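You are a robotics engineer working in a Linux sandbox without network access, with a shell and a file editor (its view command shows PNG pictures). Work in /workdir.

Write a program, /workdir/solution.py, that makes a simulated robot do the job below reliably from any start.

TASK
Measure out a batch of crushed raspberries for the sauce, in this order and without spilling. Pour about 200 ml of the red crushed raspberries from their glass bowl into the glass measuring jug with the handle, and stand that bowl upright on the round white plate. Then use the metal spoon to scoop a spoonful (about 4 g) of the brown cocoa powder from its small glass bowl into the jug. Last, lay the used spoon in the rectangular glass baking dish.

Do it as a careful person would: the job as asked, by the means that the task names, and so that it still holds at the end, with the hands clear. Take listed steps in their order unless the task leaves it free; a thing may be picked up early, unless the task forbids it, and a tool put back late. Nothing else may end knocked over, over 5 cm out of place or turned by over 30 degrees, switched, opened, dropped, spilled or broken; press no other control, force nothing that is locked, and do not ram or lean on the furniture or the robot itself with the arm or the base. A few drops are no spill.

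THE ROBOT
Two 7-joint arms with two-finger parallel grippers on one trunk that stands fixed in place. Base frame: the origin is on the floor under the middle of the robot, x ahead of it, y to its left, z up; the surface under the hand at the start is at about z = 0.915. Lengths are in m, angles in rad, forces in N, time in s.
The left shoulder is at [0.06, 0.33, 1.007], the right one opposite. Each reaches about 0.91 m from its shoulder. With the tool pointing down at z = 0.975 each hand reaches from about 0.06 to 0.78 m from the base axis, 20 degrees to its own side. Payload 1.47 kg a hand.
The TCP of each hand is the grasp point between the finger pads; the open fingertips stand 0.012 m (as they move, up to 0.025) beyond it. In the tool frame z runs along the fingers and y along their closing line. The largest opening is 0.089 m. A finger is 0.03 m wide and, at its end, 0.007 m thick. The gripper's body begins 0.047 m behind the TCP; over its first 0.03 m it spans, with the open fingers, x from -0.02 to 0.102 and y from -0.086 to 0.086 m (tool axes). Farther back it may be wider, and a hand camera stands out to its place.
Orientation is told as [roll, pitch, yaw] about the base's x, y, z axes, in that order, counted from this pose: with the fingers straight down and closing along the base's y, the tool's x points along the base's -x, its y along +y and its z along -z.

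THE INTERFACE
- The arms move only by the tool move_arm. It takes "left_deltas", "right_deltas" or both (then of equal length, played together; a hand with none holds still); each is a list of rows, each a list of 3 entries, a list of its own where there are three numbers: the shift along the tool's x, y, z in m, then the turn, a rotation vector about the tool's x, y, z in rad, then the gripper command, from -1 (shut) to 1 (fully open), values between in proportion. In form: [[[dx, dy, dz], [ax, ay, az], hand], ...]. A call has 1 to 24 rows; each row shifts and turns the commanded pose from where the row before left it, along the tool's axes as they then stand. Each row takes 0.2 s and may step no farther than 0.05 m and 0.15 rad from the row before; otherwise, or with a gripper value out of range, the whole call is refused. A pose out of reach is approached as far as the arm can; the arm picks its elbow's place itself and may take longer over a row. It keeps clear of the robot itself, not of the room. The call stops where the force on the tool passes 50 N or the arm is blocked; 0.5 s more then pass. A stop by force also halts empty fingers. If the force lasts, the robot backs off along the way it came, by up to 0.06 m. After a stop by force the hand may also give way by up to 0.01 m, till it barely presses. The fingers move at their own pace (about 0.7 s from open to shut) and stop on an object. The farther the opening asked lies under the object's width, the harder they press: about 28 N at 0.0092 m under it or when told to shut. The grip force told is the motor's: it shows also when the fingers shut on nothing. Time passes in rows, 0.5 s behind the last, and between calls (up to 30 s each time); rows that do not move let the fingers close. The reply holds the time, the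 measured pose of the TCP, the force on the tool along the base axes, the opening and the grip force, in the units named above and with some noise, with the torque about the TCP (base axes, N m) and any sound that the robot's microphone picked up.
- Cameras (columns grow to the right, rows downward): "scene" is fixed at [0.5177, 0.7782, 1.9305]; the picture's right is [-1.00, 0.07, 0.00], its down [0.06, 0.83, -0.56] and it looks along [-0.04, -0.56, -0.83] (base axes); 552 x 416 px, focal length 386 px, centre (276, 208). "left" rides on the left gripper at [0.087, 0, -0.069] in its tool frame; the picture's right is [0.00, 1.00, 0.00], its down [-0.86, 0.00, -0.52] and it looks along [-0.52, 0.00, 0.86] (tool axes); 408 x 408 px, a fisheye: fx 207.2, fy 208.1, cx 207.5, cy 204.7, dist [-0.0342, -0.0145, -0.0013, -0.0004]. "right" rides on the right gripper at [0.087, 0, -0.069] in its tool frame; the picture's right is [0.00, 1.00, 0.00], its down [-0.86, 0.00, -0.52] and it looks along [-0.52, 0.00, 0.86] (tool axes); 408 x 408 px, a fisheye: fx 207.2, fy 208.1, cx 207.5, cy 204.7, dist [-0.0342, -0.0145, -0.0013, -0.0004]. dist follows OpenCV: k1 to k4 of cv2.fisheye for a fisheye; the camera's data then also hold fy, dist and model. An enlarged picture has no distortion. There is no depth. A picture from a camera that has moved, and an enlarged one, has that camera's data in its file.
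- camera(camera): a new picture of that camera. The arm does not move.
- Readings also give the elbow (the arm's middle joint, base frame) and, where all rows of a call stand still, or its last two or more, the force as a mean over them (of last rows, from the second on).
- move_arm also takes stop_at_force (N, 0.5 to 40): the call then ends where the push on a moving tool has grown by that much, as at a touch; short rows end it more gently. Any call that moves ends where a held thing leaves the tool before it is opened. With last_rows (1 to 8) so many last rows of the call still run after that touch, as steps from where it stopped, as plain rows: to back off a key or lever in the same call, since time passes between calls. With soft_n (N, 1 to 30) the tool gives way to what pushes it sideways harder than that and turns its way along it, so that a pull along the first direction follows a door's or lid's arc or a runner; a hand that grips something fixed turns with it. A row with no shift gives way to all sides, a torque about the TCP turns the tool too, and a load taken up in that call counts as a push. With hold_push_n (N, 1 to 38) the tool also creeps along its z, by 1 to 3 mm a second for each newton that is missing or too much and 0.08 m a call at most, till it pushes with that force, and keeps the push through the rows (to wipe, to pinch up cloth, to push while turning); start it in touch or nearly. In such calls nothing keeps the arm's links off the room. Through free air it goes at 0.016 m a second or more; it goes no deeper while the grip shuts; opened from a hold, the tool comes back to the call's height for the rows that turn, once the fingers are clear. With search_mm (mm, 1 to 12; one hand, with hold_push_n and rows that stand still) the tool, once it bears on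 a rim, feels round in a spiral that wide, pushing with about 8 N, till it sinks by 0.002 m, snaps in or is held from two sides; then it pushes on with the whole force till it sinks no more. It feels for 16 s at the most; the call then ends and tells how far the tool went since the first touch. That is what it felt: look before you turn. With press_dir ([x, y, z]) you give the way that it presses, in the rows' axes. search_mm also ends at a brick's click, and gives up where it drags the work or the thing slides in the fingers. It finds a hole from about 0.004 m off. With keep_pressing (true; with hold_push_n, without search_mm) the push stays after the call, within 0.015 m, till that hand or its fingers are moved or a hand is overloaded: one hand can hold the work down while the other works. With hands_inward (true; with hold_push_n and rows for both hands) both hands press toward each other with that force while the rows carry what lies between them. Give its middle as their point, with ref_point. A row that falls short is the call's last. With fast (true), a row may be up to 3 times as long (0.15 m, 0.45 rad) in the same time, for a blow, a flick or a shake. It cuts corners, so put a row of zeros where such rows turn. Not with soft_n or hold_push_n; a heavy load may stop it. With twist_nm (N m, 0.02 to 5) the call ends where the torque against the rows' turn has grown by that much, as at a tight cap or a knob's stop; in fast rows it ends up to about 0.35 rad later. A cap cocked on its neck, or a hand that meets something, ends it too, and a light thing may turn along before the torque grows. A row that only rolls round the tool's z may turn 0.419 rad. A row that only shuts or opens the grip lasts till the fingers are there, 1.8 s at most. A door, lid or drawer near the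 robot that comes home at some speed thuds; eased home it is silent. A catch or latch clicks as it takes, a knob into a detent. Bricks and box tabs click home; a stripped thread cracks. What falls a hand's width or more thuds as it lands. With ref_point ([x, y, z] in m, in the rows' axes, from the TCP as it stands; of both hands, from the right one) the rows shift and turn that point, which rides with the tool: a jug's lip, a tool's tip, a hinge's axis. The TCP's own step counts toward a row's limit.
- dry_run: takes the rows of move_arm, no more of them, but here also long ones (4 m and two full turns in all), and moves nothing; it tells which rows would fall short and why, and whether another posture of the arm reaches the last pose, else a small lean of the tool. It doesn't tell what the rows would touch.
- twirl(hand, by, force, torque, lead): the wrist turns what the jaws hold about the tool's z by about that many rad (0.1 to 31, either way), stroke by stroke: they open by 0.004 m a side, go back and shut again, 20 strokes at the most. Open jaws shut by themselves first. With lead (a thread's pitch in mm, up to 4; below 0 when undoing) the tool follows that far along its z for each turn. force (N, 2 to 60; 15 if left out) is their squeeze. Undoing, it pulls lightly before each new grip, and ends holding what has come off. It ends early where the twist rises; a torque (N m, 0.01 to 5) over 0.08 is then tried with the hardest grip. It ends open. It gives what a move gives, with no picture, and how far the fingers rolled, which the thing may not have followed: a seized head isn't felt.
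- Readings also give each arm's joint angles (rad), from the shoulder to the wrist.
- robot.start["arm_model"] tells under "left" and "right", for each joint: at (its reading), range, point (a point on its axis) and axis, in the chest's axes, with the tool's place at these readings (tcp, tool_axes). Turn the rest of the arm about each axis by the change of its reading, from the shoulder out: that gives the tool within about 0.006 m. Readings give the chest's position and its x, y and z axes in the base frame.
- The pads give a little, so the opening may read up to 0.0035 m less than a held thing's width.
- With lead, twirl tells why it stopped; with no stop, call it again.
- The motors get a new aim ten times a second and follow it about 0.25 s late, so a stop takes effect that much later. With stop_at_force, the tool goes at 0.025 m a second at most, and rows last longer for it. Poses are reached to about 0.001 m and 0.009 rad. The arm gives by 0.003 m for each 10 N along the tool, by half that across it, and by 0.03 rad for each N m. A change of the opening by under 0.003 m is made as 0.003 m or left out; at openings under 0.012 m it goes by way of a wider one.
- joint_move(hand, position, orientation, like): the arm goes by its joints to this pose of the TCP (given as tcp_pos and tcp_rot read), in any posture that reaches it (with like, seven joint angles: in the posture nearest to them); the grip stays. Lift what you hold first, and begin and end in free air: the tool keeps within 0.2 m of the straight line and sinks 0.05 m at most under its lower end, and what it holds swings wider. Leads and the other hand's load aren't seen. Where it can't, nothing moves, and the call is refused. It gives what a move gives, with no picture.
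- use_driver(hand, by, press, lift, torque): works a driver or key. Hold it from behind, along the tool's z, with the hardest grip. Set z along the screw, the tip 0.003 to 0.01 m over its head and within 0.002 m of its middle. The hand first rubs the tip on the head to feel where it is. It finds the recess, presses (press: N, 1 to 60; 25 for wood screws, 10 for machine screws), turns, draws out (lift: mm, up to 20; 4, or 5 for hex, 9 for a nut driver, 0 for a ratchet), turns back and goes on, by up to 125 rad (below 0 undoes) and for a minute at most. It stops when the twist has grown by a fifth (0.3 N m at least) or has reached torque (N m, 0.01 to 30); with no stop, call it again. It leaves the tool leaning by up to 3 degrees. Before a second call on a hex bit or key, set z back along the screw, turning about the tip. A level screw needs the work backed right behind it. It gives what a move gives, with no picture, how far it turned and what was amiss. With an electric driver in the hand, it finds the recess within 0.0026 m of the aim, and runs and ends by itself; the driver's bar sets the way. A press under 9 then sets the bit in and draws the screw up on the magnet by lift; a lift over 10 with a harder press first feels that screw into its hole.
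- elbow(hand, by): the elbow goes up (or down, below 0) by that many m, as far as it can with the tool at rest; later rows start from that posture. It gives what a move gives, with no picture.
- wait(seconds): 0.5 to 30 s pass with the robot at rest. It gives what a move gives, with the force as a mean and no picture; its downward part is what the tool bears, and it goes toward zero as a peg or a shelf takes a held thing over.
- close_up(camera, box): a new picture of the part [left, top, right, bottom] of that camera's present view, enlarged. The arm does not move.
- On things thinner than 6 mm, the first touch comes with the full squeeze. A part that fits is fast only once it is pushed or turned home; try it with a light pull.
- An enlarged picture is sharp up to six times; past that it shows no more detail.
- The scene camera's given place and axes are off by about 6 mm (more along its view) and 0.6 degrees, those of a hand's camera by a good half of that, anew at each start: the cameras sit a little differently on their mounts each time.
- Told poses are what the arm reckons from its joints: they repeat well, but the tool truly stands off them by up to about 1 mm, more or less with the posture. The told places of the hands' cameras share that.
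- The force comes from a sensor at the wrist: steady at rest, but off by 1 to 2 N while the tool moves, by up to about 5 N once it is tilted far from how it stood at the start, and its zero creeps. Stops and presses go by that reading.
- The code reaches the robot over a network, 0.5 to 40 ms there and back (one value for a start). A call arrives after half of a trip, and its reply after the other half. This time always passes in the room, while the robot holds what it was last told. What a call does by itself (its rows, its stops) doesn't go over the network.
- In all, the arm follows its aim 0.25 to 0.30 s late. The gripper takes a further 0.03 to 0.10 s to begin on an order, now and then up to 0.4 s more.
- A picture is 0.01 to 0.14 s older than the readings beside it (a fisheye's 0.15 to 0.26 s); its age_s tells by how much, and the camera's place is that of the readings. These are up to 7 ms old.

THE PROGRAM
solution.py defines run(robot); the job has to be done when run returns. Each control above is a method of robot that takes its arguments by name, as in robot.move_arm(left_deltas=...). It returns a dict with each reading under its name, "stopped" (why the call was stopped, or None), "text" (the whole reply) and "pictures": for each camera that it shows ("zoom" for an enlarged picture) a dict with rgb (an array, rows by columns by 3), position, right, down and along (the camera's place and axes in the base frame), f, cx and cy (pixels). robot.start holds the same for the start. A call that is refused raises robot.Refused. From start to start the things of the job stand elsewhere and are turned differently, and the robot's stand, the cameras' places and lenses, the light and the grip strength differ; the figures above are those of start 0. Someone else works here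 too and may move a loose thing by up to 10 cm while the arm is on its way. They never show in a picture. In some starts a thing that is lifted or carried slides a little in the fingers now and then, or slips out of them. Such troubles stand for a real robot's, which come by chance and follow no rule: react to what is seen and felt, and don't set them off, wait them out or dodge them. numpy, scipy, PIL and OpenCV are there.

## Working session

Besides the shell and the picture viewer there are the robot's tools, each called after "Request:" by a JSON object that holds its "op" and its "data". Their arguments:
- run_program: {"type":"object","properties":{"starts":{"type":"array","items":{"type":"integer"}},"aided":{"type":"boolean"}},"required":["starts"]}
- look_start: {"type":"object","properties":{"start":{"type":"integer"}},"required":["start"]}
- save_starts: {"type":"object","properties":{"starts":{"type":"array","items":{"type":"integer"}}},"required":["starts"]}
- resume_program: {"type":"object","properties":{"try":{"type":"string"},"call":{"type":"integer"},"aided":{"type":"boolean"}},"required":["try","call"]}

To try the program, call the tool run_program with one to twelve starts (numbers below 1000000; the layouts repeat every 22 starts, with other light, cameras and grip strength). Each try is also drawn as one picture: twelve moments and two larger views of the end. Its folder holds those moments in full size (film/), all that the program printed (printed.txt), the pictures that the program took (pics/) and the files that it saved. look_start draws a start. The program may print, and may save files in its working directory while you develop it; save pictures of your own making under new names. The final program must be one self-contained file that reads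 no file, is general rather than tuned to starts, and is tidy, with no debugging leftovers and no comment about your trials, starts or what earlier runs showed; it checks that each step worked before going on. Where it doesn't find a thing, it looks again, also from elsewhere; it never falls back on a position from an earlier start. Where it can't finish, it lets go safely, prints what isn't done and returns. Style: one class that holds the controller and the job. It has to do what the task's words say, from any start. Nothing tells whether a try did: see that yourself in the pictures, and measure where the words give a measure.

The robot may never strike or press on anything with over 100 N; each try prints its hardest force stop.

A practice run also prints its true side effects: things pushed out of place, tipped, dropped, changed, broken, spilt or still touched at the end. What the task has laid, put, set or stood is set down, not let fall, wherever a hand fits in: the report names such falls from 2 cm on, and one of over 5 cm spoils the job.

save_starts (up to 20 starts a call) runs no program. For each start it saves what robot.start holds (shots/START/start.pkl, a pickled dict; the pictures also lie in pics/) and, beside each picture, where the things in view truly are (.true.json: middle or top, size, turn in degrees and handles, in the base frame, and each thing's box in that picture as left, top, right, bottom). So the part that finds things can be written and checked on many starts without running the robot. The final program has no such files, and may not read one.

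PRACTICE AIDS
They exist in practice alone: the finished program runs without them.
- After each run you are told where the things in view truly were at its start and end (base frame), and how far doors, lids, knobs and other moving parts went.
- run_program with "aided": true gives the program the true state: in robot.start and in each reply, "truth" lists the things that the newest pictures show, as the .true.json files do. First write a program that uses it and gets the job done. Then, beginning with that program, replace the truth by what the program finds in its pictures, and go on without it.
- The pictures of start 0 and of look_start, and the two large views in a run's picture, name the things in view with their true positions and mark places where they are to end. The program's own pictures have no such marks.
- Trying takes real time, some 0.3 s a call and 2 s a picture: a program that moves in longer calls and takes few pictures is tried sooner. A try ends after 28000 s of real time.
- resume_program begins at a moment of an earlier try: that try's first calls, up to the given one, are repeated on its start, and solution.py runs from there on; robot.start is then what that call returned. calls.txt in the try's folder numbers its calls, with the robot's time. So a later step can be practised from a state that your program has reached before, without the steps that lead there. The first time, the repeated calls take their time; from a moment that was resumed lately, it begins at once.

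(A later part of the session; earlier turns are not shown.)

View /workdir/view/m0.png

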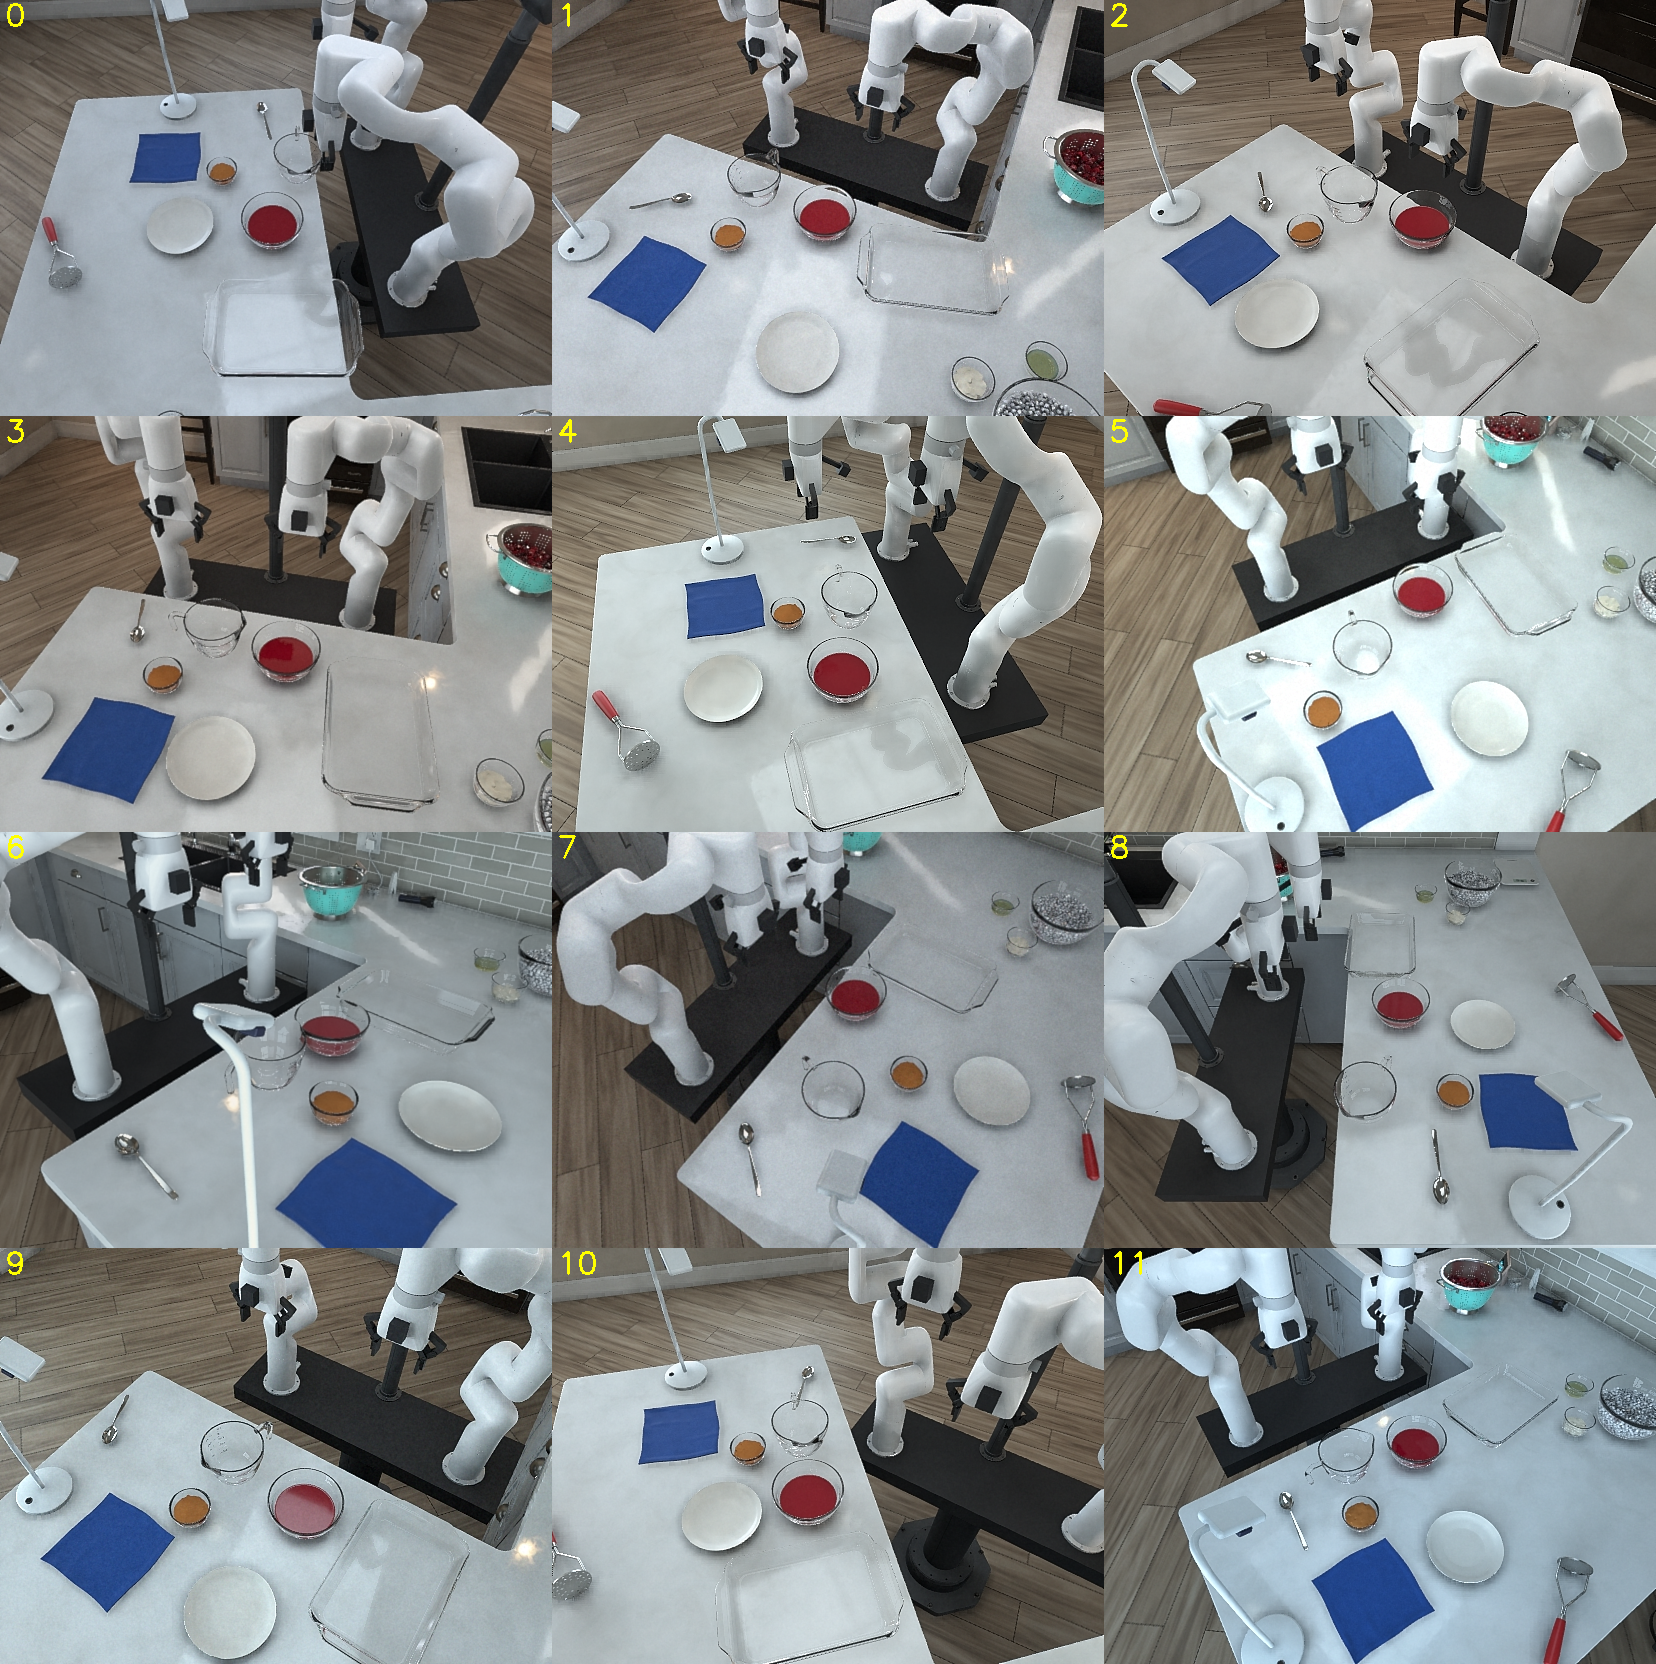

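View /workdir/view/m1.png

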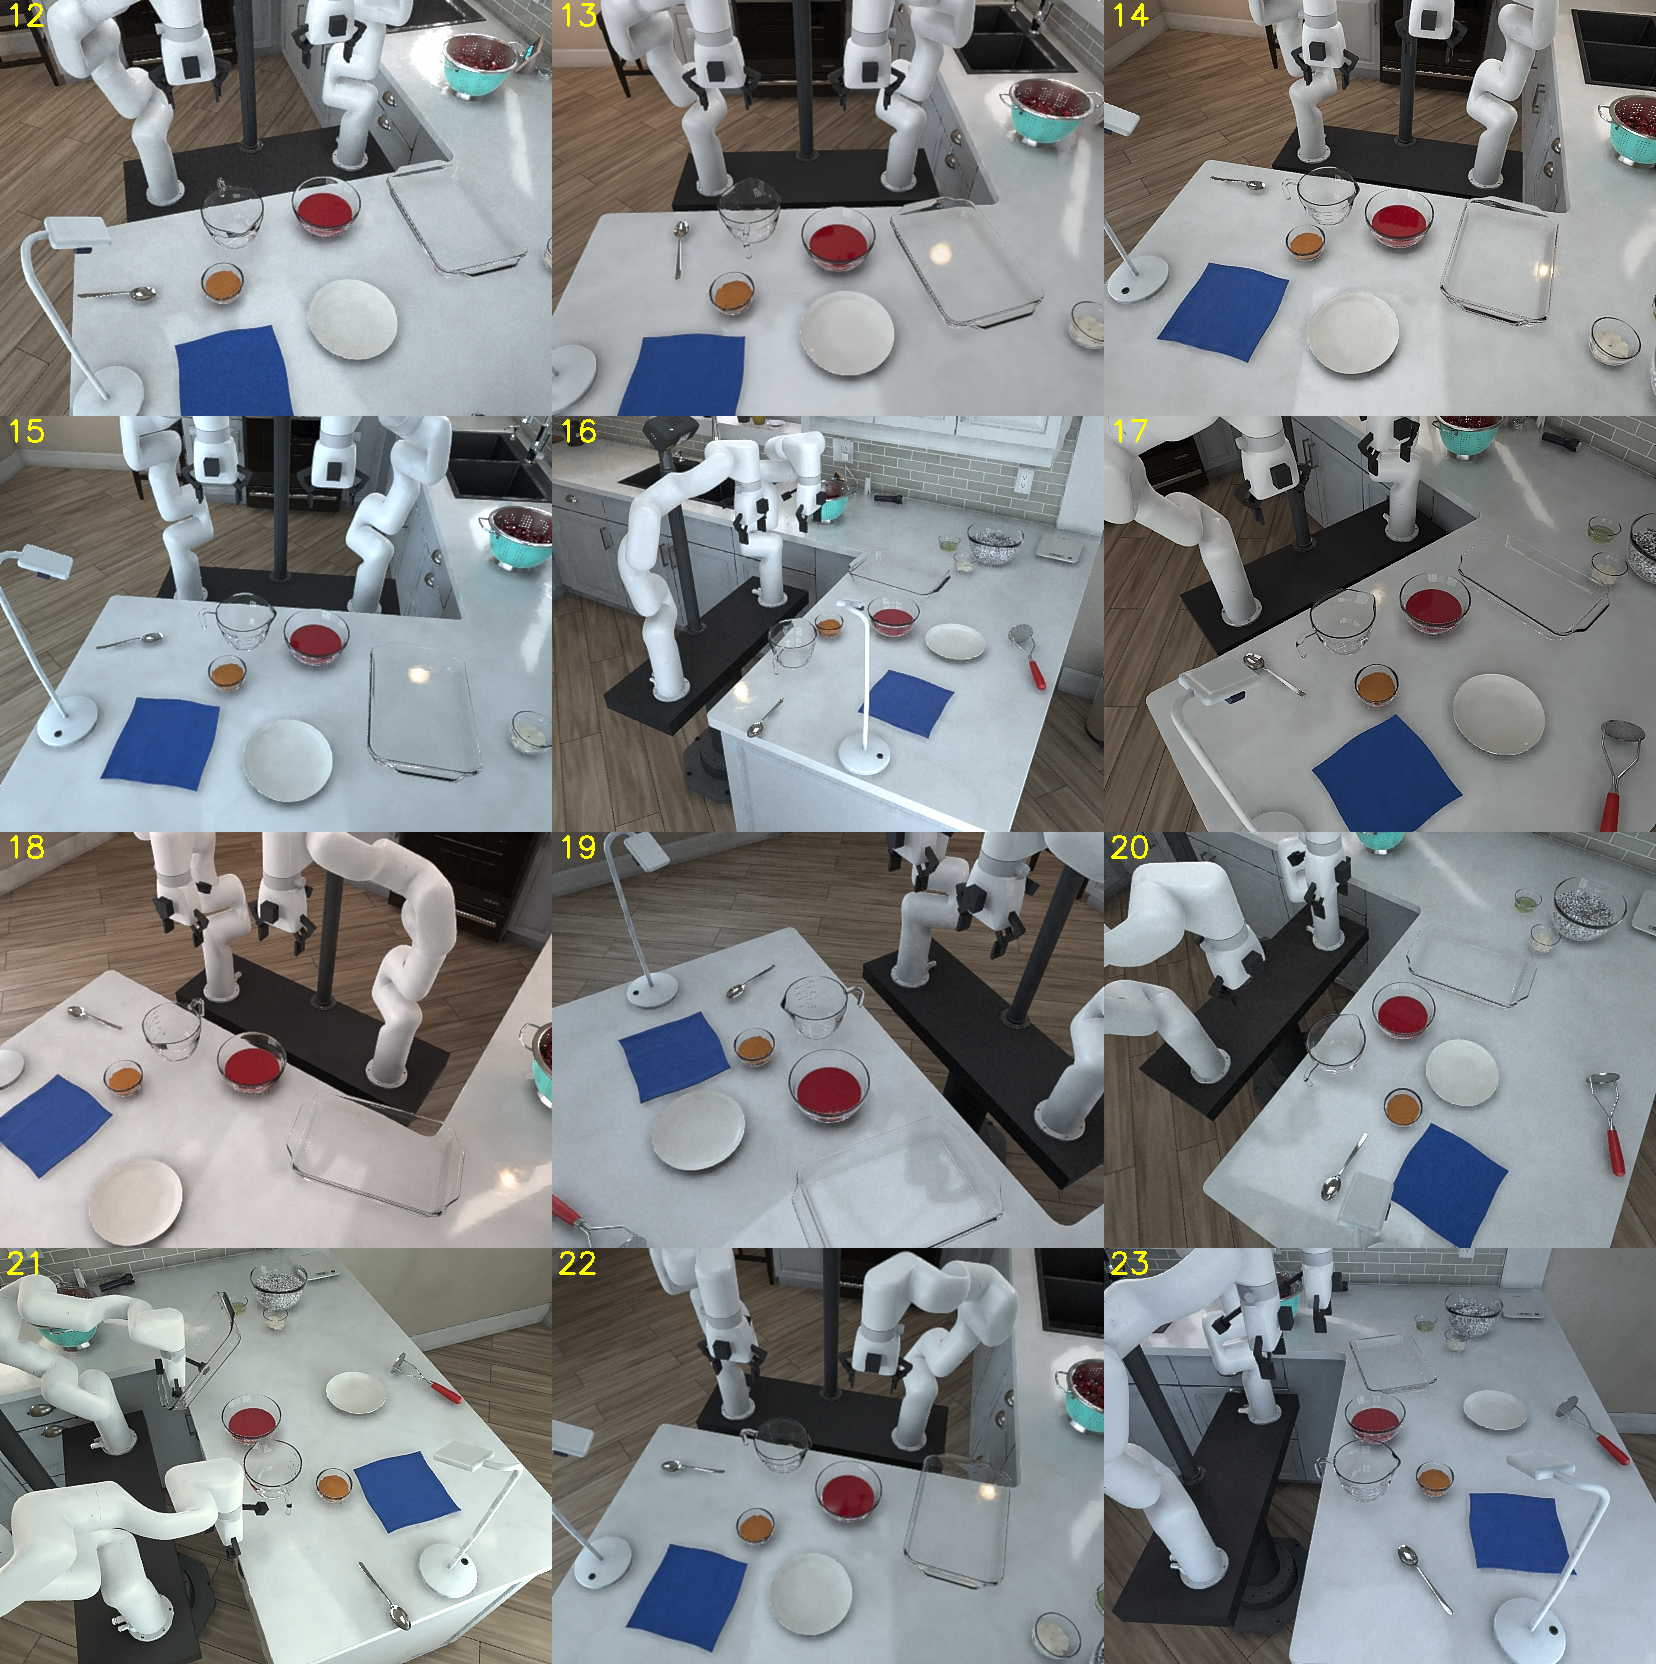

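```bash
cd /workdir; cat > tools/lay.py <<'E'
import json,pickle,sys
for s in map(int,sys.argv[1:]):
    th={}
    for c in ['left','right','scene']:
        for t in json.load(open(f'shots/{s}/pics/000_{c}.true.json'))['things']:
            if 'size' in t or t['name'] not in th: th[t['name']]=t
    st=pickle.load(open(f'shots/{s}/start.pkl','rb'))
    print('---',s,'L',st['left_tcp_pos'],'R',st['right_tcp_pos'],'cam',st['pictures']['scene']['position'],st['pictures']['scene']['f'])
    o=''
    for n,t in sorted(th.items()):
        if 'size' in t: o+=f"  {n.split()[-1]}:{t['centre'][0]},{t['centre'][1]}"+(f" y{t['yaw']:.0f}" if n.split()[-1] in('dish','jug','spoon') else '')+(f" TILT{t['tilt']} {t['centre']}" if t['tilt'] else '')+(f" h{t['handles'][0][:2]}" if n.split()[-1] in('jug','spoon') else '')
        else: o+='\n      '+str(t)
    print(o)
E
python3 tools/lay.py $(seq 0 39)
```

```text
--- 0 L [0.3566, 0.1625, 1.238] R [0.3075, -0.0893, 1.2927] cam [0.5177 0.7782 1.9305] 385.5
  bowl:0.483,0.183  dish:0.478,0.482 y-5  jug:0.384,-0.058 y85 h[0.376, -0.152]  plate:0.758,0.149  cocoa:0.631,-0.032  spoon:0.477,-0.284 y-81 h[0.473, -0.258]
--- 1 L [0.3659, 0.1392, 1.2381] R [0.3475, -0.1795, 1.2691] cam [1.2241 0.3882 1.9856] 445.3
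  bowl:0.507,0.059  dish:0.543,0.387 y-73  jug:0.468,-0.173 y-1 h[0.374, -0.171]  plate:0.883,0.161  cocoa:0.675,-0.16  spoon:0.644,-0.429 y126 h[0.66, -0.45]
--- 2 L [0.3617, 0.1507, 1.2379] R [0.3374, -0.1986, 1.2819] cam [1.1566 0.722  2.0664] 571.5
  bowl:0.308,0.099  dish:0.561,0.39 y174  jug:0.38,-0.127 y90 h[0.38, -0.221]  plate:0.746,0.011  cocoa:0.532,-0.118  spoon:0.492,-0.349 y58 h[0.478, -0.371]
--- 3 L [0.3577, 0.1585, 1.2383] R [0.3674, -0.1352, 1.2379] cam [1.1664 0.28   1.8327] 434.5
  bowl:0.45,0.15  dish:0.608,0.399 y-174  jug:0.43,-0.077 y90 h[0.43, -0.171]  plate:0.754,0.044  cocoa:0.582,-0.139  spoon:0.389,-0.3 y19 h[0.364, -0.309]
--- 4 L [0.2477, 0.2032, 1.3394] R [0.462, -0.0303, 1.2376] cam [0.6624 0.9204 1.9201] 455.5

      {'name': 'dish cloth', 'centre': [0.723, -0.038, 0.918], 'corners': [[0.614, -0.146, 0.918], [0.834, -0.152, 0.92], [0.839, 0.066, 0.918], [0.619, 0.072, 0.918]], 'top_z': 0.92, 'own_corners': [[0.834, -0.152, 0.92], [0.839, 0.066, 0.918], [0.619, 0.072, 0.918], [0.614, -0.146, 0.918]], 'lies_open': 1.0, 'box': [126, 241, 173, 286]}  bowl:0.458,0.311  dish:0.45,0.55 y-180  jug:0.38,0.073 y90 h[0.38, -0.021]  lamp:0.675,-0.263  plate:0.757,0.259  cocoa:0.55,0.07  spoon:0.348,-0.242 y165 h[0.374, -0.249]
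--- 5 L [0.3866, 0.0555, 1.2381] R [0.263, -0.1825, 1.3106] cam [ 1.0476 -0.4368  1.9655] 408.6
  bowl:0.45,0.019  dish:0.54,0.294 y-2  jug:0.534,-0.229 y-10 h[0.442, -0.212]  plate:0.856,-0.019  cocoa:0.647,-0.392  spoon:0.441,-0.442 y-125 h[0.456, -0.42]
--- 6 L [0.3058, 0.0956, 1.2643] R [0.3257, -0.217, 1.238] cam [ 1.0912 -0.7788  1.6339] 492.5
  bowl:0.55,0.05  dish:0.64,0.285 y-179  jug:0.53,-0.177 y90 h[0.53, -0.271]  plate:0.885,-0.006  cocoa:0.701,-0.149  spoon:0.531,-0.486 y176 h[0.557, -0.487]
--- 7 L [0.31, 0.0816, 1.238] R [0.2838, -0.1492, 1.2776] cam [ 0.7967 -0.6059  1.9735] 427.6
  bowl:0.418,0.068  dish:0.55,0.3 y-180  jug:0.523,-0.235 y-18 h[0.434, -0.206]  plate:0.875,0.025  cocoa:0.672,-0.068  spoon:0.459,-0.475 y141 h[0.48, -0.491]
--- 8 L [0.311, 0.0779, 1.2377] R [0.2716, -0.1701, 1.3084] cam [ 0.4762 -0.7659  1.8541] 386.7
  bowl:0.55,0.05  dish:0.491,0.365 y88  jug:0.463,-0.261 y-120 h[0.51, -0.18]  plate:0.806,0.001  cocoa:0.685,-0.254  spoon:0.628,-0.439 y-89 h[0.628, -0.412]
--- 9 L [0.3037, 0.1052, 1.2752] R [0.3269, -0.2158, 1.238] cam [1.0718 0.3113 1.9914] 488.7
  bowl:0.55,0.05  dish:0.6,0.3 y180  jug:0.509,-0.163 y-15 h[0.418, -0.139]  plate:0.841,0.04  cocoa:0.7,-0.18  spoon:0.576,-0.549 y26 h[0.552, -0.561]
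--- 10 L [0.3163, -0.0504, 1.2381] R [0.2116, -0.2406, 1.3358] cam [ 0.9534 -0.0103  1.8396] 412.1
  bowl:0.495,-0.354  dish:0.707,-0.212 y135  jug:0.32,-0.5 y45 h[0.254, -0.566]  plate:0.643,-0.516  cocoa:0.451,-0.583  spoon:0.13,-0.618 y-162 h[0.155, -0.61]
--- 11 L [0.3751, 0.1131, 1.2381] R [0.3427, -0.1895, 1.2378] cam [ 1.1248 -0.4417  1.8719] 384.8
  bowl:0.582,0.059  dish:0.588,0.409 y97  jug:0.53,-0.177 y90 h[0.53, -0.271]  plate:0.905,-0.021  cocoa:0.689,-0.204  spoon:0.591,-0.357 y173 h[0.617, -0.36]
--- 12 L [0.2992, 0.1138, 1.3079] R [0.3361, -0.2019, 1.2808] cam [ 1.238  -0.2523  1.8895] 467.9
  bowl:0.452,0.086  dish:0.55,0.402 y0  jug:0.417,-0.159 y6 h[0.324, -0.168]  plate:0.755,0.05  cocoa:0.605,-0.216  spoon:0.552,-0.463 y75 h[0.545, -0.488]
--- 13 L [0.3625, 0.1482, 1.238] R [0.3515, -0.1726, 1.238] cam [1.2598 0.0267 1.7703] 435.1
  bowl:0.542,0.082  dish:0.594,0.373 y-165  jug:0.487,-0.135 y-179 h[0.581, -0.134]  plate:0.77,0.09  cocoa:0.68,-0.161  spoon:0.519,-0.318 y-173 h[0.545, -0.315]
--- 14 L [0.2997, 0.1143, 1.3053] R [0.3688, -0.134, 1.2382] cam [1.3577 0.242  1.8076] 445.3
  bowl:0.55,0.1  dish:0.603,0.37 y-7  jug:0.53,-0.127 y90 h[0.53, -0.221]  plate:0.873,0.065  cocoa:0.671,-0.116  spoon:0.466,-0.412 y85 h[0.464, -0.438]
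--- 15 L [0.278, 0.1587, 1.284] R [0.2963, -0.1216, 1.2888] cam [1.2813 0.1225 1.8151] 429.5
  bowl:0.45,0.15  dish:0.636,0.408 y-4  jug:0.43,-0.077 y90 h[0.43, -0.171]  plate:0.798,0.103  cocoa:0.587,-0.072  spoon:0.48,-0.379 y108 h[0.488, -0.404]
--- 16 L [0.3576, 0.1592, 1.2382] R [0.304, -0.1018, 1.3001] cam [ 1.2603 -1.4111  2.0871] 571.5
  bowl:0.689,0.143  dish:0.586,0.447 y-4  jug:0.48,-0.204 y95 h[0.488, -0.297]  plate:0.914,0.146  cocoa:0.505,0.016  spoon:0.544,-0.44 y-88 h[0.543, -0.413]
--- 17 L [0.3132, 0.0668, 1.2383] R [0.3149, -0.2329, 1.2379] cam [ 1.0723 -0.5389  1.8083] 445.1
  bowl:0.554,0.027  dish:0.643,0.298 y-173  jug:0.48,-0.227 y90 h[0.48, -0.321]  plate:0.858,-0.052  cocoa:0.65,-0.23  spoon:0.464,-0.396 y-161 h[0.489, -0.387]
--- 18 L [0.3061, 0.0953, 1.2959] R [0.3563, -0.1621, 1.2379] cam [1.091  0.6278 1.9992] 517.2
  bowl:0.418,0.084  dish:0.453,0.462 y106  jug:0.437,-0.146 y3 h[0.343, -0.151]  plate:0.85,0.092  cocoa:0.636,-0.165  spoon:0.517,-0.422 y-78 h[0.511, -0.396]
--- 19 L [0.2989, 0.1154, 1.2855] R [0.2931, -0.1293, 1.2895] cam [0.9403 0.6415 1.8813] 502.1
  bowl:0.61,0.074  dish:0.618,0.348 y-8  jug:0.497,-0.134 y-9 h[0.405, -0.118]  plate:0.897,0.005  cocoa:0.7,-0.13  spoon:0.597,-0.384 y22 h[0.573, -0.394]
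--- 20 L [0.3114, 0.0752, 1.2381] R [0.317, -0.2294, 1.2381] cam [ 0.8179 -0.532   1.931 ] 398.9
  bowl:0.55,0.05  dish:0.633,0.328 y-172  jug:0.459,-0.178 y87 h[0.454, -0.272]  plate:0.774,-0.011  cocoa:0.692,-0.194  spoon:0.644,-0.384 y-89 h[0.644, -0.357]
--- 21 L [0.2982, 0.2879, 0.9571] R [0.3049, -0.2867, 0.966] cam [ 0.2643 -0.7912  1.9256] 425.0

      {'name': 'bowl drawer', 'centre': [0.544, -0.305, 0.778], 'handles': [[0.325, -0.305, 0.791]], 'moves': 'slides', 'axis': [-1.0, 0.0, 0.0], 'now': 0.0, 'shut_open': [0.0, 0.39]}  bowl:0.488,0.064  dish:0.395,0.297 y0 TILT47 [0.395, 0.297, 1.07]  jug:0.48,-0.177 y90 h[0.48, -0.271]  plate:0.862,0.098  cocoa:0.629,-0.229  spoon:0.62,-0.535 y-82 h[0.616, -0.509]
--- 22 L [0.3351, 0.2027, 1.238] R [0.3688, -0.1315, 1.2378] cam [1.1041 0.2756 1.9593] 430.3
  bowl:0.483,0.183  dish:0.478,0.482 y-5  jug:0.384,-0.058 y85 h[0.376, -0.152]  plate:0.758,0.149  cocoa:0.631,-0.032  spoon:0.477,-0.284 y-81 h[0.473, -0.258]
--- 23 L [0.3673, 0.137, 1.2382] R [0.2987, -0.1167, 1.2676] cam [ 0.5724 -0.8611  1.7468] 406.0
  bowl:0.507,0.059  dish:0.543,0.387 y-73  jug:0.468,-0.173 y-1 h[0.374, -0.171]  plate:0.883,0.161  cocoa:0.675,-0.16  spoon:0.644,-0.429 y126 h[0.66, -0.45]
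--- 24 L [0.2882, 0.1409, 1.2754] R [0.2878, -0.1413, 1.3025] cam [0.9178 0.5475 1.8637] 428.9
  bowl:0.308,0.099  dish:0.561,0.39 y174  jug:0.38,-0.127 y90 h[0.38, -0.221]  plate:0.746,0.011  cocoa:0.532,-0.118  spoon:0.492,-0.349 y58 h[0.478, -0.371]
--- 25 L [0.2905, 0.1351, 1.2887] R [0.3002, -0.1111, 1.3061] cam [ 0.7675 -0.5791  1.7912] 486.3
  bowl:0.45,0.15  dish:0.608,0.399 y-174  jug:0.43,-0.077 y90 h[0.43, -0.171]  plate:0.754,0.044  cocoa:0.582,-0.139  spoon:0.389,-0.3 y19 h[0.364, -0.309]
--- 26 L [0.2569, 0.1915, 1.3092] R [0.3201, -0.0168, 1.2383] cam [1.1834 0.3822 1.9568] 437.3
  bowl:0.458,0.311  dish:0.45,0.55 y180  jug:0.38,0.073 y90 h[0.38, -0.021]  plate:0.757,0.259  cocoa:0.55,0.07  spoon:0.348,-0.242 y165 h[0.373, -0.249]
--- 27 L [0.4618, 0.0292, 1.2376] R [0.2996, -0.2522, 1.2628] cam [ 1.0847 -0.3582  1.9768] 415.8
  bowl:0.45,0.019  dish:0.54,0.294 y-2  jug:0.534,-0.229 y-10 h[0.442, -0.212]  plate:0.856,-0.019  cocoa:0.647,-0.392  spoon:0.441,-0.442 y-125 h[0.456, -0.42]
--- 28 L [0.3154, 0.0555, 1.2389] R [0.335, -0.203, 1.2384] cam [0.8676 0.4669 1.958 ] 466.8
  bowl:0.55,0.05  dish:0.64,0.285 y-179  jug:0.53,-0.177 y90 h[0.53, -0.271]  plate:0.885,-0.006  cocoa:0.701,-0.149  spoon:0.531,-0.486 y176 h[0.557, -0.487]
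--- 29 L [0.3775, 0.1032, 1.2385] R [0.3392, -0.196, 1.279] cam [1.2531 0.4506 1.6945] 479.3
  bowl:0.418,0.068  dish:0.55,0.3 y-180  jug:0.523,-0.235 y-18 h[0.434, -0.206]  plate:0.875,0.025  cocoa:0.672,-0.068  spoon:0.459,-0.475 y141 h[0.48, -0.491]
--- 30 L [0.3786, 0.1004, 1.238] R [0.2527, -0.1973, 1.3234] cam [ 0.6421 -0.9192  2.1949] 507.4
  bowl:0.55,0.05  dish:0.491,0.365 y88  jug:0.463,-0.261 y-120 h[0.51, -0.18]  plate:0.806,0.001  cocoa:0.685,-0.254  spoon:0.628,-0.439 y-89 h[0.628, -0.412]
--- 31 L [0.3147, 0.0606, 1.2381] R [0.3217, -0.2236, 1.2812] cam [ 0.6671 -0.9074  1.7877] 394.1
  bowl:0.55,0.05  dish:0.6,0.3 y-180  jug:0.509,-0.163 y-15 h[0.418, -0.139]  plate:0.841,0.04  cocoa:0.7,-0.18  spoon:0.576,-0.549 y26 h[0.553, -0.561]
--- 32 L [0.3195, -0.0268, 1.2624] R [0.25, -0.3011, 1.3171] cam [0.7356 0.1401 1.8672] 378.6
  bowl:0.495,-0.354  dish:0.707,-0.212 y135  jug:0.32,-0.5 y45 h[0.254, -0.566]  plate:0.643,-0.516  cocoa:0.451,-0.583  spoon:0.13,-0.618 y-162 h[0.155, -0.61]
--- 33 L [0.3767, 0.1062, 1.2381] R [0.2814, -0.1539, 1.3126] cam [1.2333 0.4394 1.9329] 486.7
  bowl:0.582,0.059  dish:0.588,0.409 y97  jug:0.53,-0.177 y90 h[0.53, -0.271]  plate:0.905,-0.021  cocoa:0.689,-0.204  spoon:0.591,-0.357 y173 h[0.617, -0.36]
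--- 34 L [0.3647, 0.1424, 1.2385] R [0.3554, -0.1637, 1.2379] cam [1.153  0.7805 2.114 ] 571.5
  bowl:0.452,0.086  dish:0.55,0.402 y0  jug:0.417,-0.159 y6 h[0.324, -0.168]  plate:0.755,0.05  cocoa:0.605,-0.216  spoon:0.552,-0.463 y75 h[0.545, -0.488]
--- 35 L [0.3757, 0.1096, 1.2382] R [0.3627, -0.1479, 1.2378] cam [ 1.2704 -0.0518  1.7436] 475.0
  bowl:0.542,0.082  dish:0.594,0.373 y-165  jug:0.487,-0.135 y-179 h[0.581, -0.133]  plate:0.77,0.09  cocoa:0.68,-0.161  spoon:0.519,-0.318 y-173 h[0.545, -0.314]
--- 36 L [0.3053, 0.0983, 1.2992] R [0.2828, -0.1504, 1.279] cam [1.2945 0.4094 1.7942] 463.6
  bowl:0.55,0.1  dish:0.603,0.37 y-7  jug:0.53,-0.127 y90 h[0.53, -0.221]  plate:0.873,0.065  cocoa:0.671,-0.116  spoon:0.466,-0.412 y85 h[0.464, -0.438]
--- 37 L [0.2865, 0.1428, 1.2747] R [0.3706, -0.1254, 1.2382] cam [1.1302 0.5194 1.7941] 427.3
  bowl:0.45,0.15  dish:0.636,0.408 y-4  jug:0.43,-0.077 y90 h[0.43, -0.171]  plate:0.798,0.103  cocoa:0.587,-0.072  spoon:0.48,-0.379 y108 h[0.488, -0.404]
--- 38 L [0.3653, 0.1413, 1.238] R [0.3508, -0.1722, 1.238] cam [0.8843 0.6987 1.9473] 449.8
  bowl:0.689,0.143  dish:0.586,0.447 y-4  jug:0.48,-0.204 y95 h[0.488, -0.297]  plate:0.914,0.146  cocoa:0.505,0.016  spoon:0.544,-0.44 y-88 h[0.543, -0.414]
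--- 39 L [0.3759, 0.1087, 1.2376] R [0.2588, -0.189, 1.2976] cam [ 0.7628 -0.594   1.9106] 458.5
  bowl:0.554,0.027  dish:0.643,0.298 y-173  jug:0.48,-0.227 y90 h[0.48, -0.321]  plate:0.858,-0.052  cocoa:0.65,-0.23  spoon:0.464,-0.396 y-161 h[0.489, -0.387]
```

Request:
{"op": "look_start", "data": {"start": 21}}

```text
clock: 0.0
left_tcp_pos: [0.2982, 0.2879, 0.9571]
left_tcp_rot: [0.014, -0.124, 3.052]
left_force: [0.0, 0.0, -9.2]
left_torque: [-0.12, 1.57, 0.0]
left_gripper_width: 0.0912
left_gripper_force: 19.5
left_joint angles: [0.07, -0.71, 0.072, 2.651, 0.068, 1.323, 0.012]
left_elbow: [-0.0911, 0.337, 1.263]
right_tcp_pos: [0.3049, -0.2867, 0.966]
right_tcp_rot: [-0.014, -0.096, -3.051]
right_force: [0.0, 0.0, 0.0]
right_torque: [0.0, 0.0, 0.0]
right_gripper_width: 0.0889
right_gripper_force: 0.1
right_joint angles: [0.068, -0.716, 0.072, 2.632, 0.066, 1.319, 0.01]
right_elbow: [-0.093, -0.3371, 1.2621]
chest position: [0.0, 0.0, 1.0071]
chest axes: [[1.0, 0.0, -0.0002], [0.0, 1.0, -0.0001], [0.0002, 0.0001, 1.0]]
pictures: runs/003_start21/pics/000_scene.png, runs/003_start21/pics/000_right.png, runs/003_start21/pics/000_left.png
```

```bash
cd /workdir; python3 - <<'E'
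import cv2,numpy as np
a=[cv2.imread(f'/workdir/shots/21/pics/000_{c}.png') for c in ['scene','left','right']]
a=[cv2.resize(x,None,fx=832/x.shape[0],fy=832/x.shape[0],interpolation=cv2.INTER_CUBIC) for x in a]
cv2.imwrite('view/a.png',np.hstack(a[:2]))
E
cat shots/21/pics/000_scene.true.json; ls runs runs/*
```

```text
{"time_s": 0.0, "things": [{"name": "empty glass bowl", "centre": [0.488, 0.064, 0.955], "size": [0.18, 0.175, 0.079], "yaw": 7.0, "tilt": 0, "foot_top_z": [0.915, 0.994], "box": [221, 146, 281, 198]}, {"name": "glass measuring jug", "centre": [0.48, -0.177, 0.972], "size": [0.211, 0.152, 0.115], "yaw": 90.0, "tilt": 0, "foot_top_z": [0.915, 1.03], "handles": [[0.48, -0.271, 0.983]], "box": [243, 190, 302, 267]}, {"name": "side plate", "centre": [0.862, 0.098, 0.925], "size": [0.2, 0.197, 0.02], "yaw": -97.0, "tilt": 0, "foot_top_z": [0.915, 0.935], "box": [326, 124, 386, 166]}, {"name": "spoon", "centre": [0.62, -0.535, 0.924], "size": [0.189, 0.039, 0.018], "yaw": -82.0, "tilt": 0, "foot_top_z": [0.915, 0.933], "handles": [[0.616, -0.509, 0.923]], "box": [358, 314, 411, 383]}, {"name": "small bowl of cocoa", "centre": [0.629, -0.229, 0.94], "size": [0.1, 0.098, 0.051], "yaw": -87.0, "tilt": 0, "foot_top_z": [0.915, 0.966], "box": [316, 220, 353, 255]}, {"name": "glass baking dish", "centre": [0.395, 0.297, 1.07], "size": [0.39, 0.24, 0.052], "yaw": 0.0, "tilt": 47, "foot_top_z": [0.903, 1.236], "handles": [[0.504, 0.299, 1.219], [0.253, 0.298, 0.952]], "box": [158, 43, 241, 163]}, {"name": "bowl drawer", "centre": [0.544, -0.305, 0.778], "handles": [[0.325, -0.305, 0.791]], "moves": "slides", "axis": [-1.0, 0.0, 0.0], "now": 0.0, "shut_open": [0.0, 0.39], "box": [238, 312, 246, 333]}]}runs:
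003_start21

runs/003_start21:
pics
```

View /workdir/view/a.png

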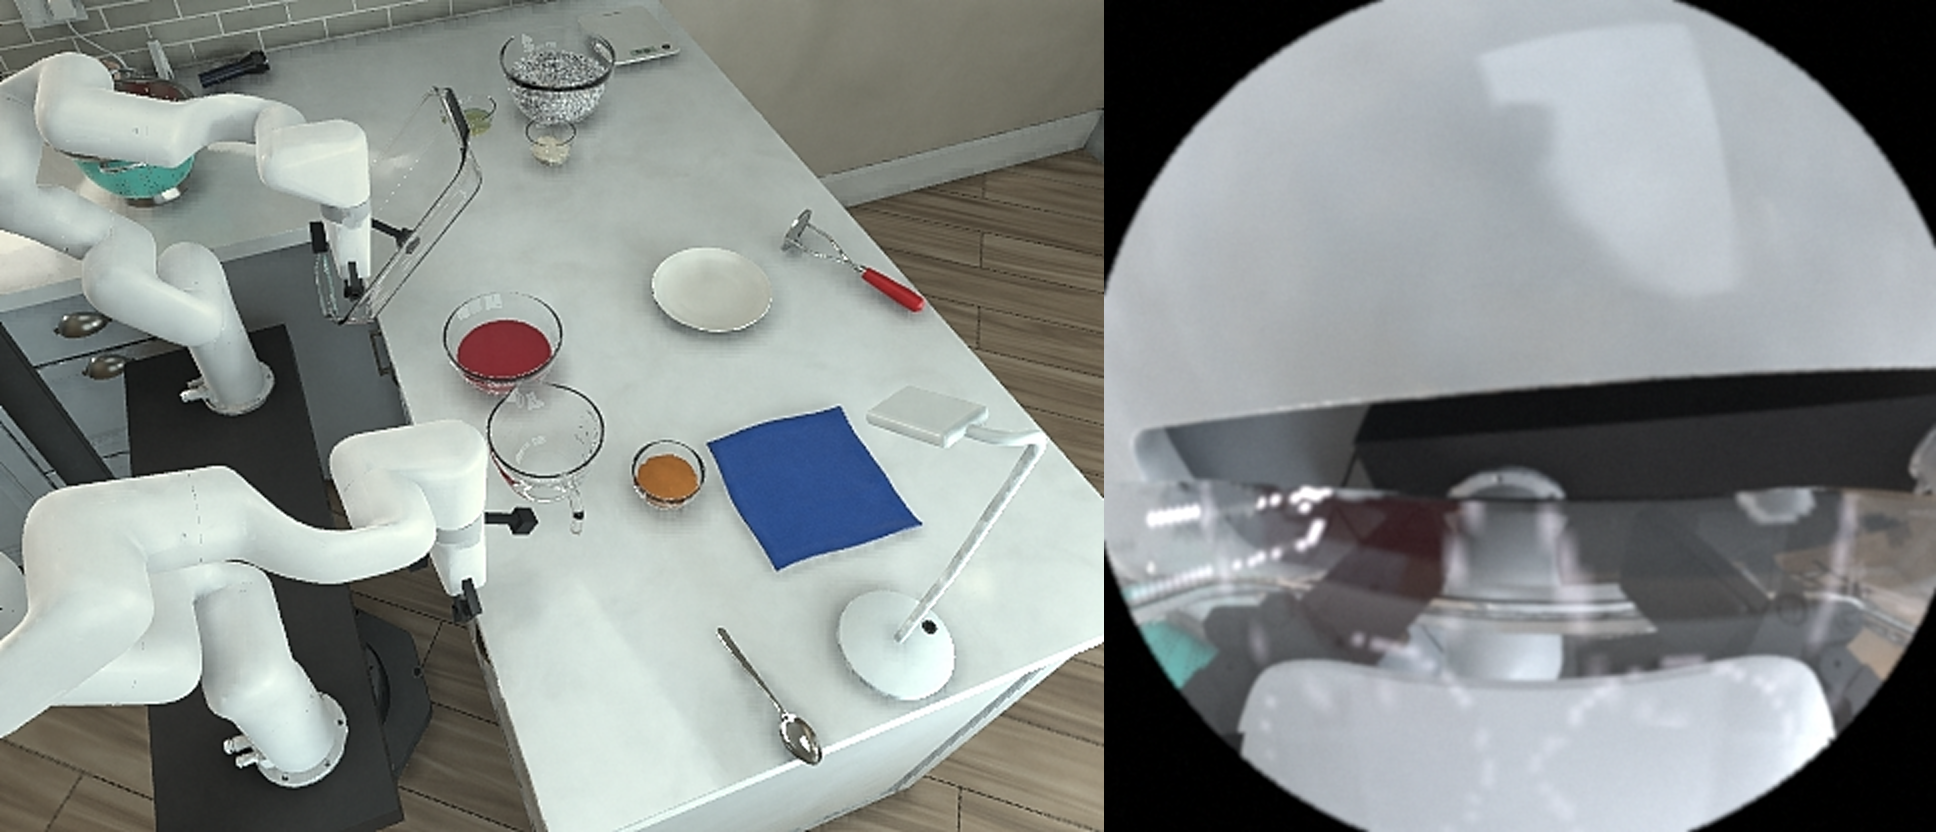

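Request:
{"op": "save_starts", "data": {"starts": [43,65,87,109,40,41,42,54,76]}}

```text
shots/43: start.pkl, pics/000_scene.true.json, pics/000_right.true.json, pics/000_left.true.json
shots/65: start.pkl, pics/000_scene.true.json, pics/000_right.true.json, pics/000_left.true.json
shots/87: start.pkl, pics/000_scene.true.json, pics/000_right.true.json, pics/000_left.true.json
shots/109: start.pkl, pics/000_scene.true.json, pics/000_right.true.json, pics/000_left.true.json
shots/40: start.pkl, pics/000_scene.true.json, pics/000_right.true.json, pics/000_left.true.json
shots/41: start.pkl, pics/000_scene.true.json, pics/000_right.true.json, pics/000_left.true.json
shots/42: start.pkl, pics/000_scene.true.json, pics/000_right.true.json, pics/000_left.true.json
shots/54: start.pkl, pics/000_scene.true.json, pics/000_right.true.json, pics/000_left.true.json
shots/76: start.pkl, pics/000_scene.true.json, pics/000_right.true.json, pics/000_left.true.json
```

```bash
cd /workdir; python3 tools/lay.py 43 65 87 109 40 41 42 54 76; python3 - <<'E'
import cv2,numpy as np
ims=[]
for s in [43,65,87,109,54,76]:
    im=cv2.imread(f'/workdir/shots/{s}/pics/000_scene.png'); cv2.putText(im,str(s),(5,25),0,1,(0,255,255),2); ims.append(im)
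cv2.imwrite(f'/workdir/view/a.png',np.vstack([np.hstack(ims[i*3:i*3+3]) for i in range(2)]))
E
```

```text
--- 43 L [0.2985, 0.288, 0.9573] R [0.3049, -0.2868, 0.966] cam [ 0.4506 -1.021   1.7176] 428.2
  bowl:0.488,0.064  dish:0.395,0.297 y0 TILT47 [0.395, 0.297, 1.07]  jug:0.48,-0.177 y90 h[0.48, -0.271]  plate:0.862,0.098  cocoa:0.629,-0.229  spoon:0.62,-0.535 y-82 h[0.616, -0.509]
--- 65 L [0.2985, 0.2884, 0.9572] R [0.3052, -0.2868, 0.966] cam [ 0.3724 -0.9419  1.8073] 409.0
  bowl:0.488,0.064  dish:0.395,0.297 y0 TILT47 [0.395, 0.297, 1.07]  jug:0.48,-0.177 y90 h[0.48, -0.271]  plate:0.862,0.098  cocoa:0.629,-0.229  spoon:0.62,-0.535 y-82 h[0.616, -0.509]
--- 87 L [0.2984, 0.2877, 0.9572] R [0.3053, -0.2871, 0.9662] cam [1.0295 0.6247 1.8249] 487.6
  bowl:0.488,0.064  dish:0.395,0.297 y0 TILT47 [0.395, 0.297, 1.07]  jug:0.48,-0.177 y90 h[0.48, -0.271]  plate:0.862,0.098  cocoa:0.629,-0.229  spoon:0.62,-0.535 y-82 h[0.616, -0.509]
--- 109 L [0.2983, 0.2879, 0.9571] R [0.3048, -0.2867, 0.9658] cam [ 0.9449 -0.9615  1.7204] 408.8
  bowl:0.488,0.064  dish:0.395,0.297 y0 TILT47 [0.395, 0.297, 1.07]  jug:0.48,-0.177 y90 h[0.48, -0.271]  plate:0.862,0.098  cocoa:0.629,-0.229  spoon:0.62,-0.535 y-82 h[0.616, -0.509]
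--- 40 L [0.2985, 0.1147, 1.2956] R [0.2918, -0.1313, 1.3051] cam [1.3958 0.3178 1.8943] 488.1
  bowl:0.418,0.084  dish:0.453,0.462 y106  jug:0.437,-0.145 y3 h[0.343, -0.151]  plate:0.85,0.092  cocoa:0.636,-0.165  spoon:0.517,-0.422 y-78 h[0.511, -0.396]
--- 41 L [0.3775, 0.1041, 1.2379] R [0.2713, -0.1702, 1.3009] cam [1.0024 0.5887 1.8945] 504.0
  bowl:0.61,0.074  dish:0.618,0.348 y-8  jug:0.497,-0.133 y-9 h[0.405, -0.118]  plate:0.897,0.005  cocoa:0.7,-0.13  spoon:0.597,-0.384 y22 h[0.573, -0.394]
--- 42 L [0.3005, 0.1112, 1.2845] R [0.3406, -0.1936, 1.2704] cam [0.809  0.6065 1.8736] 439.8
  bowl:0.55,0.05  dish:0.633,0.328 y-172  jug:0.459,-0.178 y87 h[0.454, -0.272]  plate:0.774,-0.011  cocoa:0.692,-0.194  spoon:0.644,-0.384 y-89 h[0.644, -0.357]
--- 54 L [0.3192, -0.0301, 1.2378] R [0.2509, -0.3886, 1.2383] cam [ 1.0234 -0.9112  1.6826] 489.0
  bowl:0.495,-0.354  dish:0.707,-0.212 y135  jug:0.32,-0.5 y45 h[0.254, -0.566]  plate:0.643,-0.516  cocoa:0.451,-0.583  spoon:0.13,-0.618 y-162 h[0.155, -0.61]
--- 76 L [0.3195, -0.0231, 1.2381] R [0.2206, -0.3243, 1.2938] cam [ 0.9968 -1.3293  1.8538] 571.5
  bowl:0.495,-0.354  dish:0.707,-0.212 y135  jug:0.32,-0.5 y45 h[0.254, -0.566]  plate:0.643,-0.516  cocoa:0.451,-0.583  spoon:0.13,-0.618 y-162 h[0.155, -0.61]
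```

View /workdir/view/a.png

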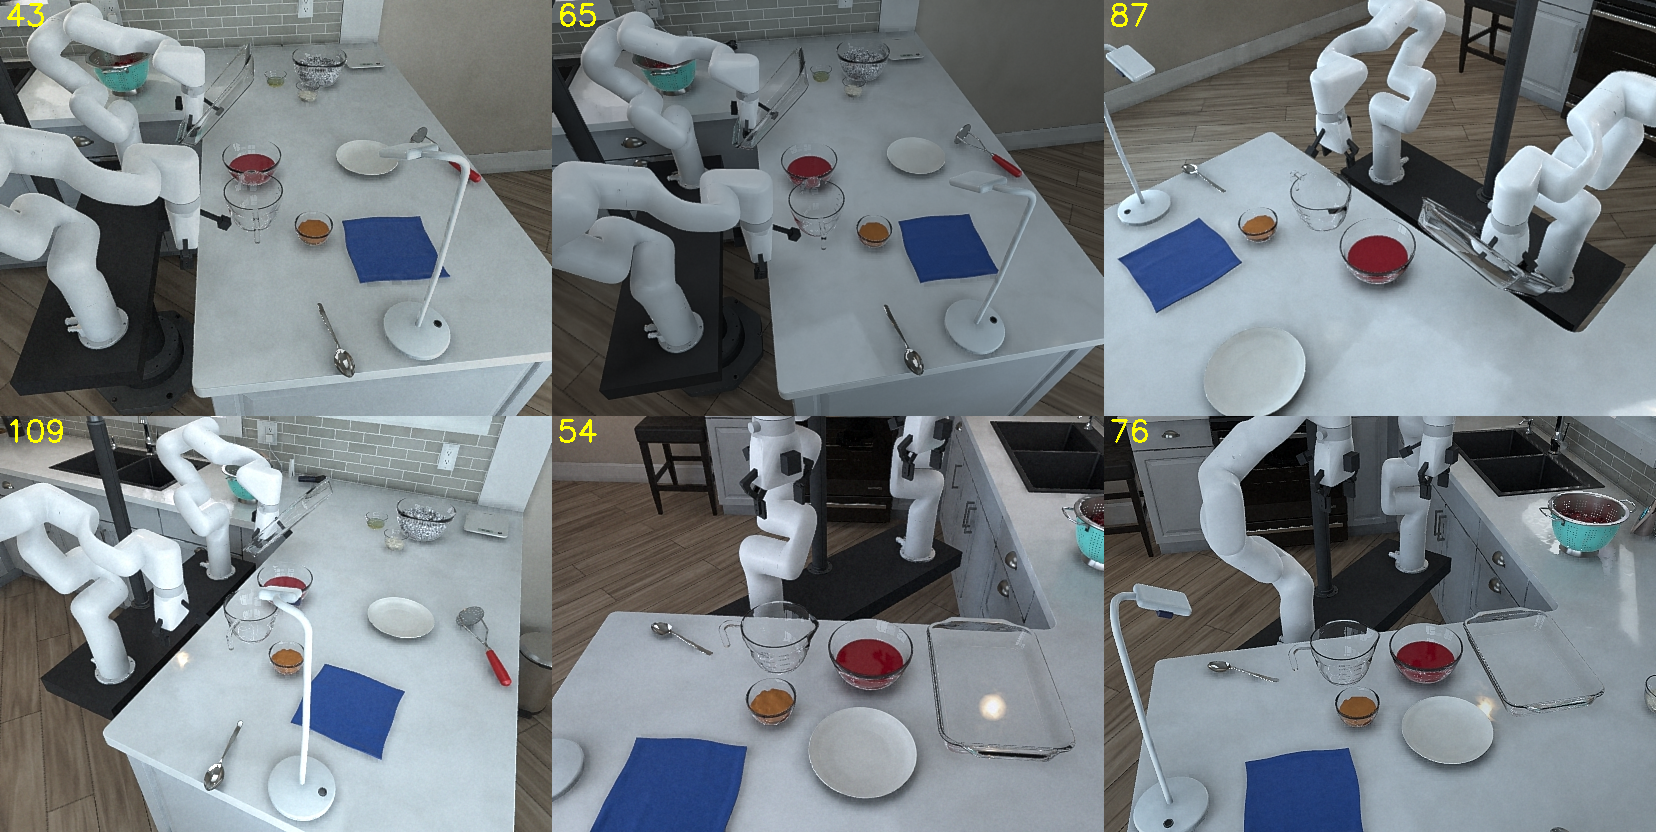

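```bash
cd /workdir; cat > solution.py <<'E'
import numpy as np, pickle, os, time
def run(robot):
    s=robot.start
    print(os.getcwd(), list(s.keys()))
    print(s['truth'])
    out=[]
    tr=s['truth']
    boxes={'bowl':[236,185,310,259],'jug':[262,118,334,190],'spoon':[240,96,290,146],'cocoa':[198,148,246,196],'dish':[195,250,370,400],'plate':[140,190,220,260]}
    for n,b in boxes.items():
        t=time.time()
        r=robot.close_up(camera='scene',box=b)
        print(n,time.time()-t,r['text'],{k:(v if k!='rgb' else v.shape) for k,v in r['pictures']['zoom'].items()})
        out.append(r)
    r=robot.close_up(camera='left',box=[160,150,280,270]); out.append(r)
    print(r['text'],{k:(v if k!='rgb' else v.shape) for k,v in r['pictures']['zoom'].items()})
    r=robot.close_up(camera='left',box=[0,0,408,408]); out.append(r)
    print(r['text'],{k:(v if k!='rgb' else v.shape) for k,v in r['pictures']['zoom'].items()})
    t=time.time()
    r=robot.move_arm(left_deltas=[[[0,0,0.01],[0,0,0],1]]*3)
    print(time.time()-t,r['text'],list(r['pictures'].keys()), list(r.keys()))
    r=robot.dry_run(left_deltas=[[[-0.8,0,0.01],[0,0,0],1]])
    print(r['text'], list(r.keys()))
    r=robot.wait(seconds=1)
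    print(r['text'], list(r.keys()), r.get('truth'))
    pickle.dump(out,open('out.pkl','wb'))
E
```

```text
(no output)
```

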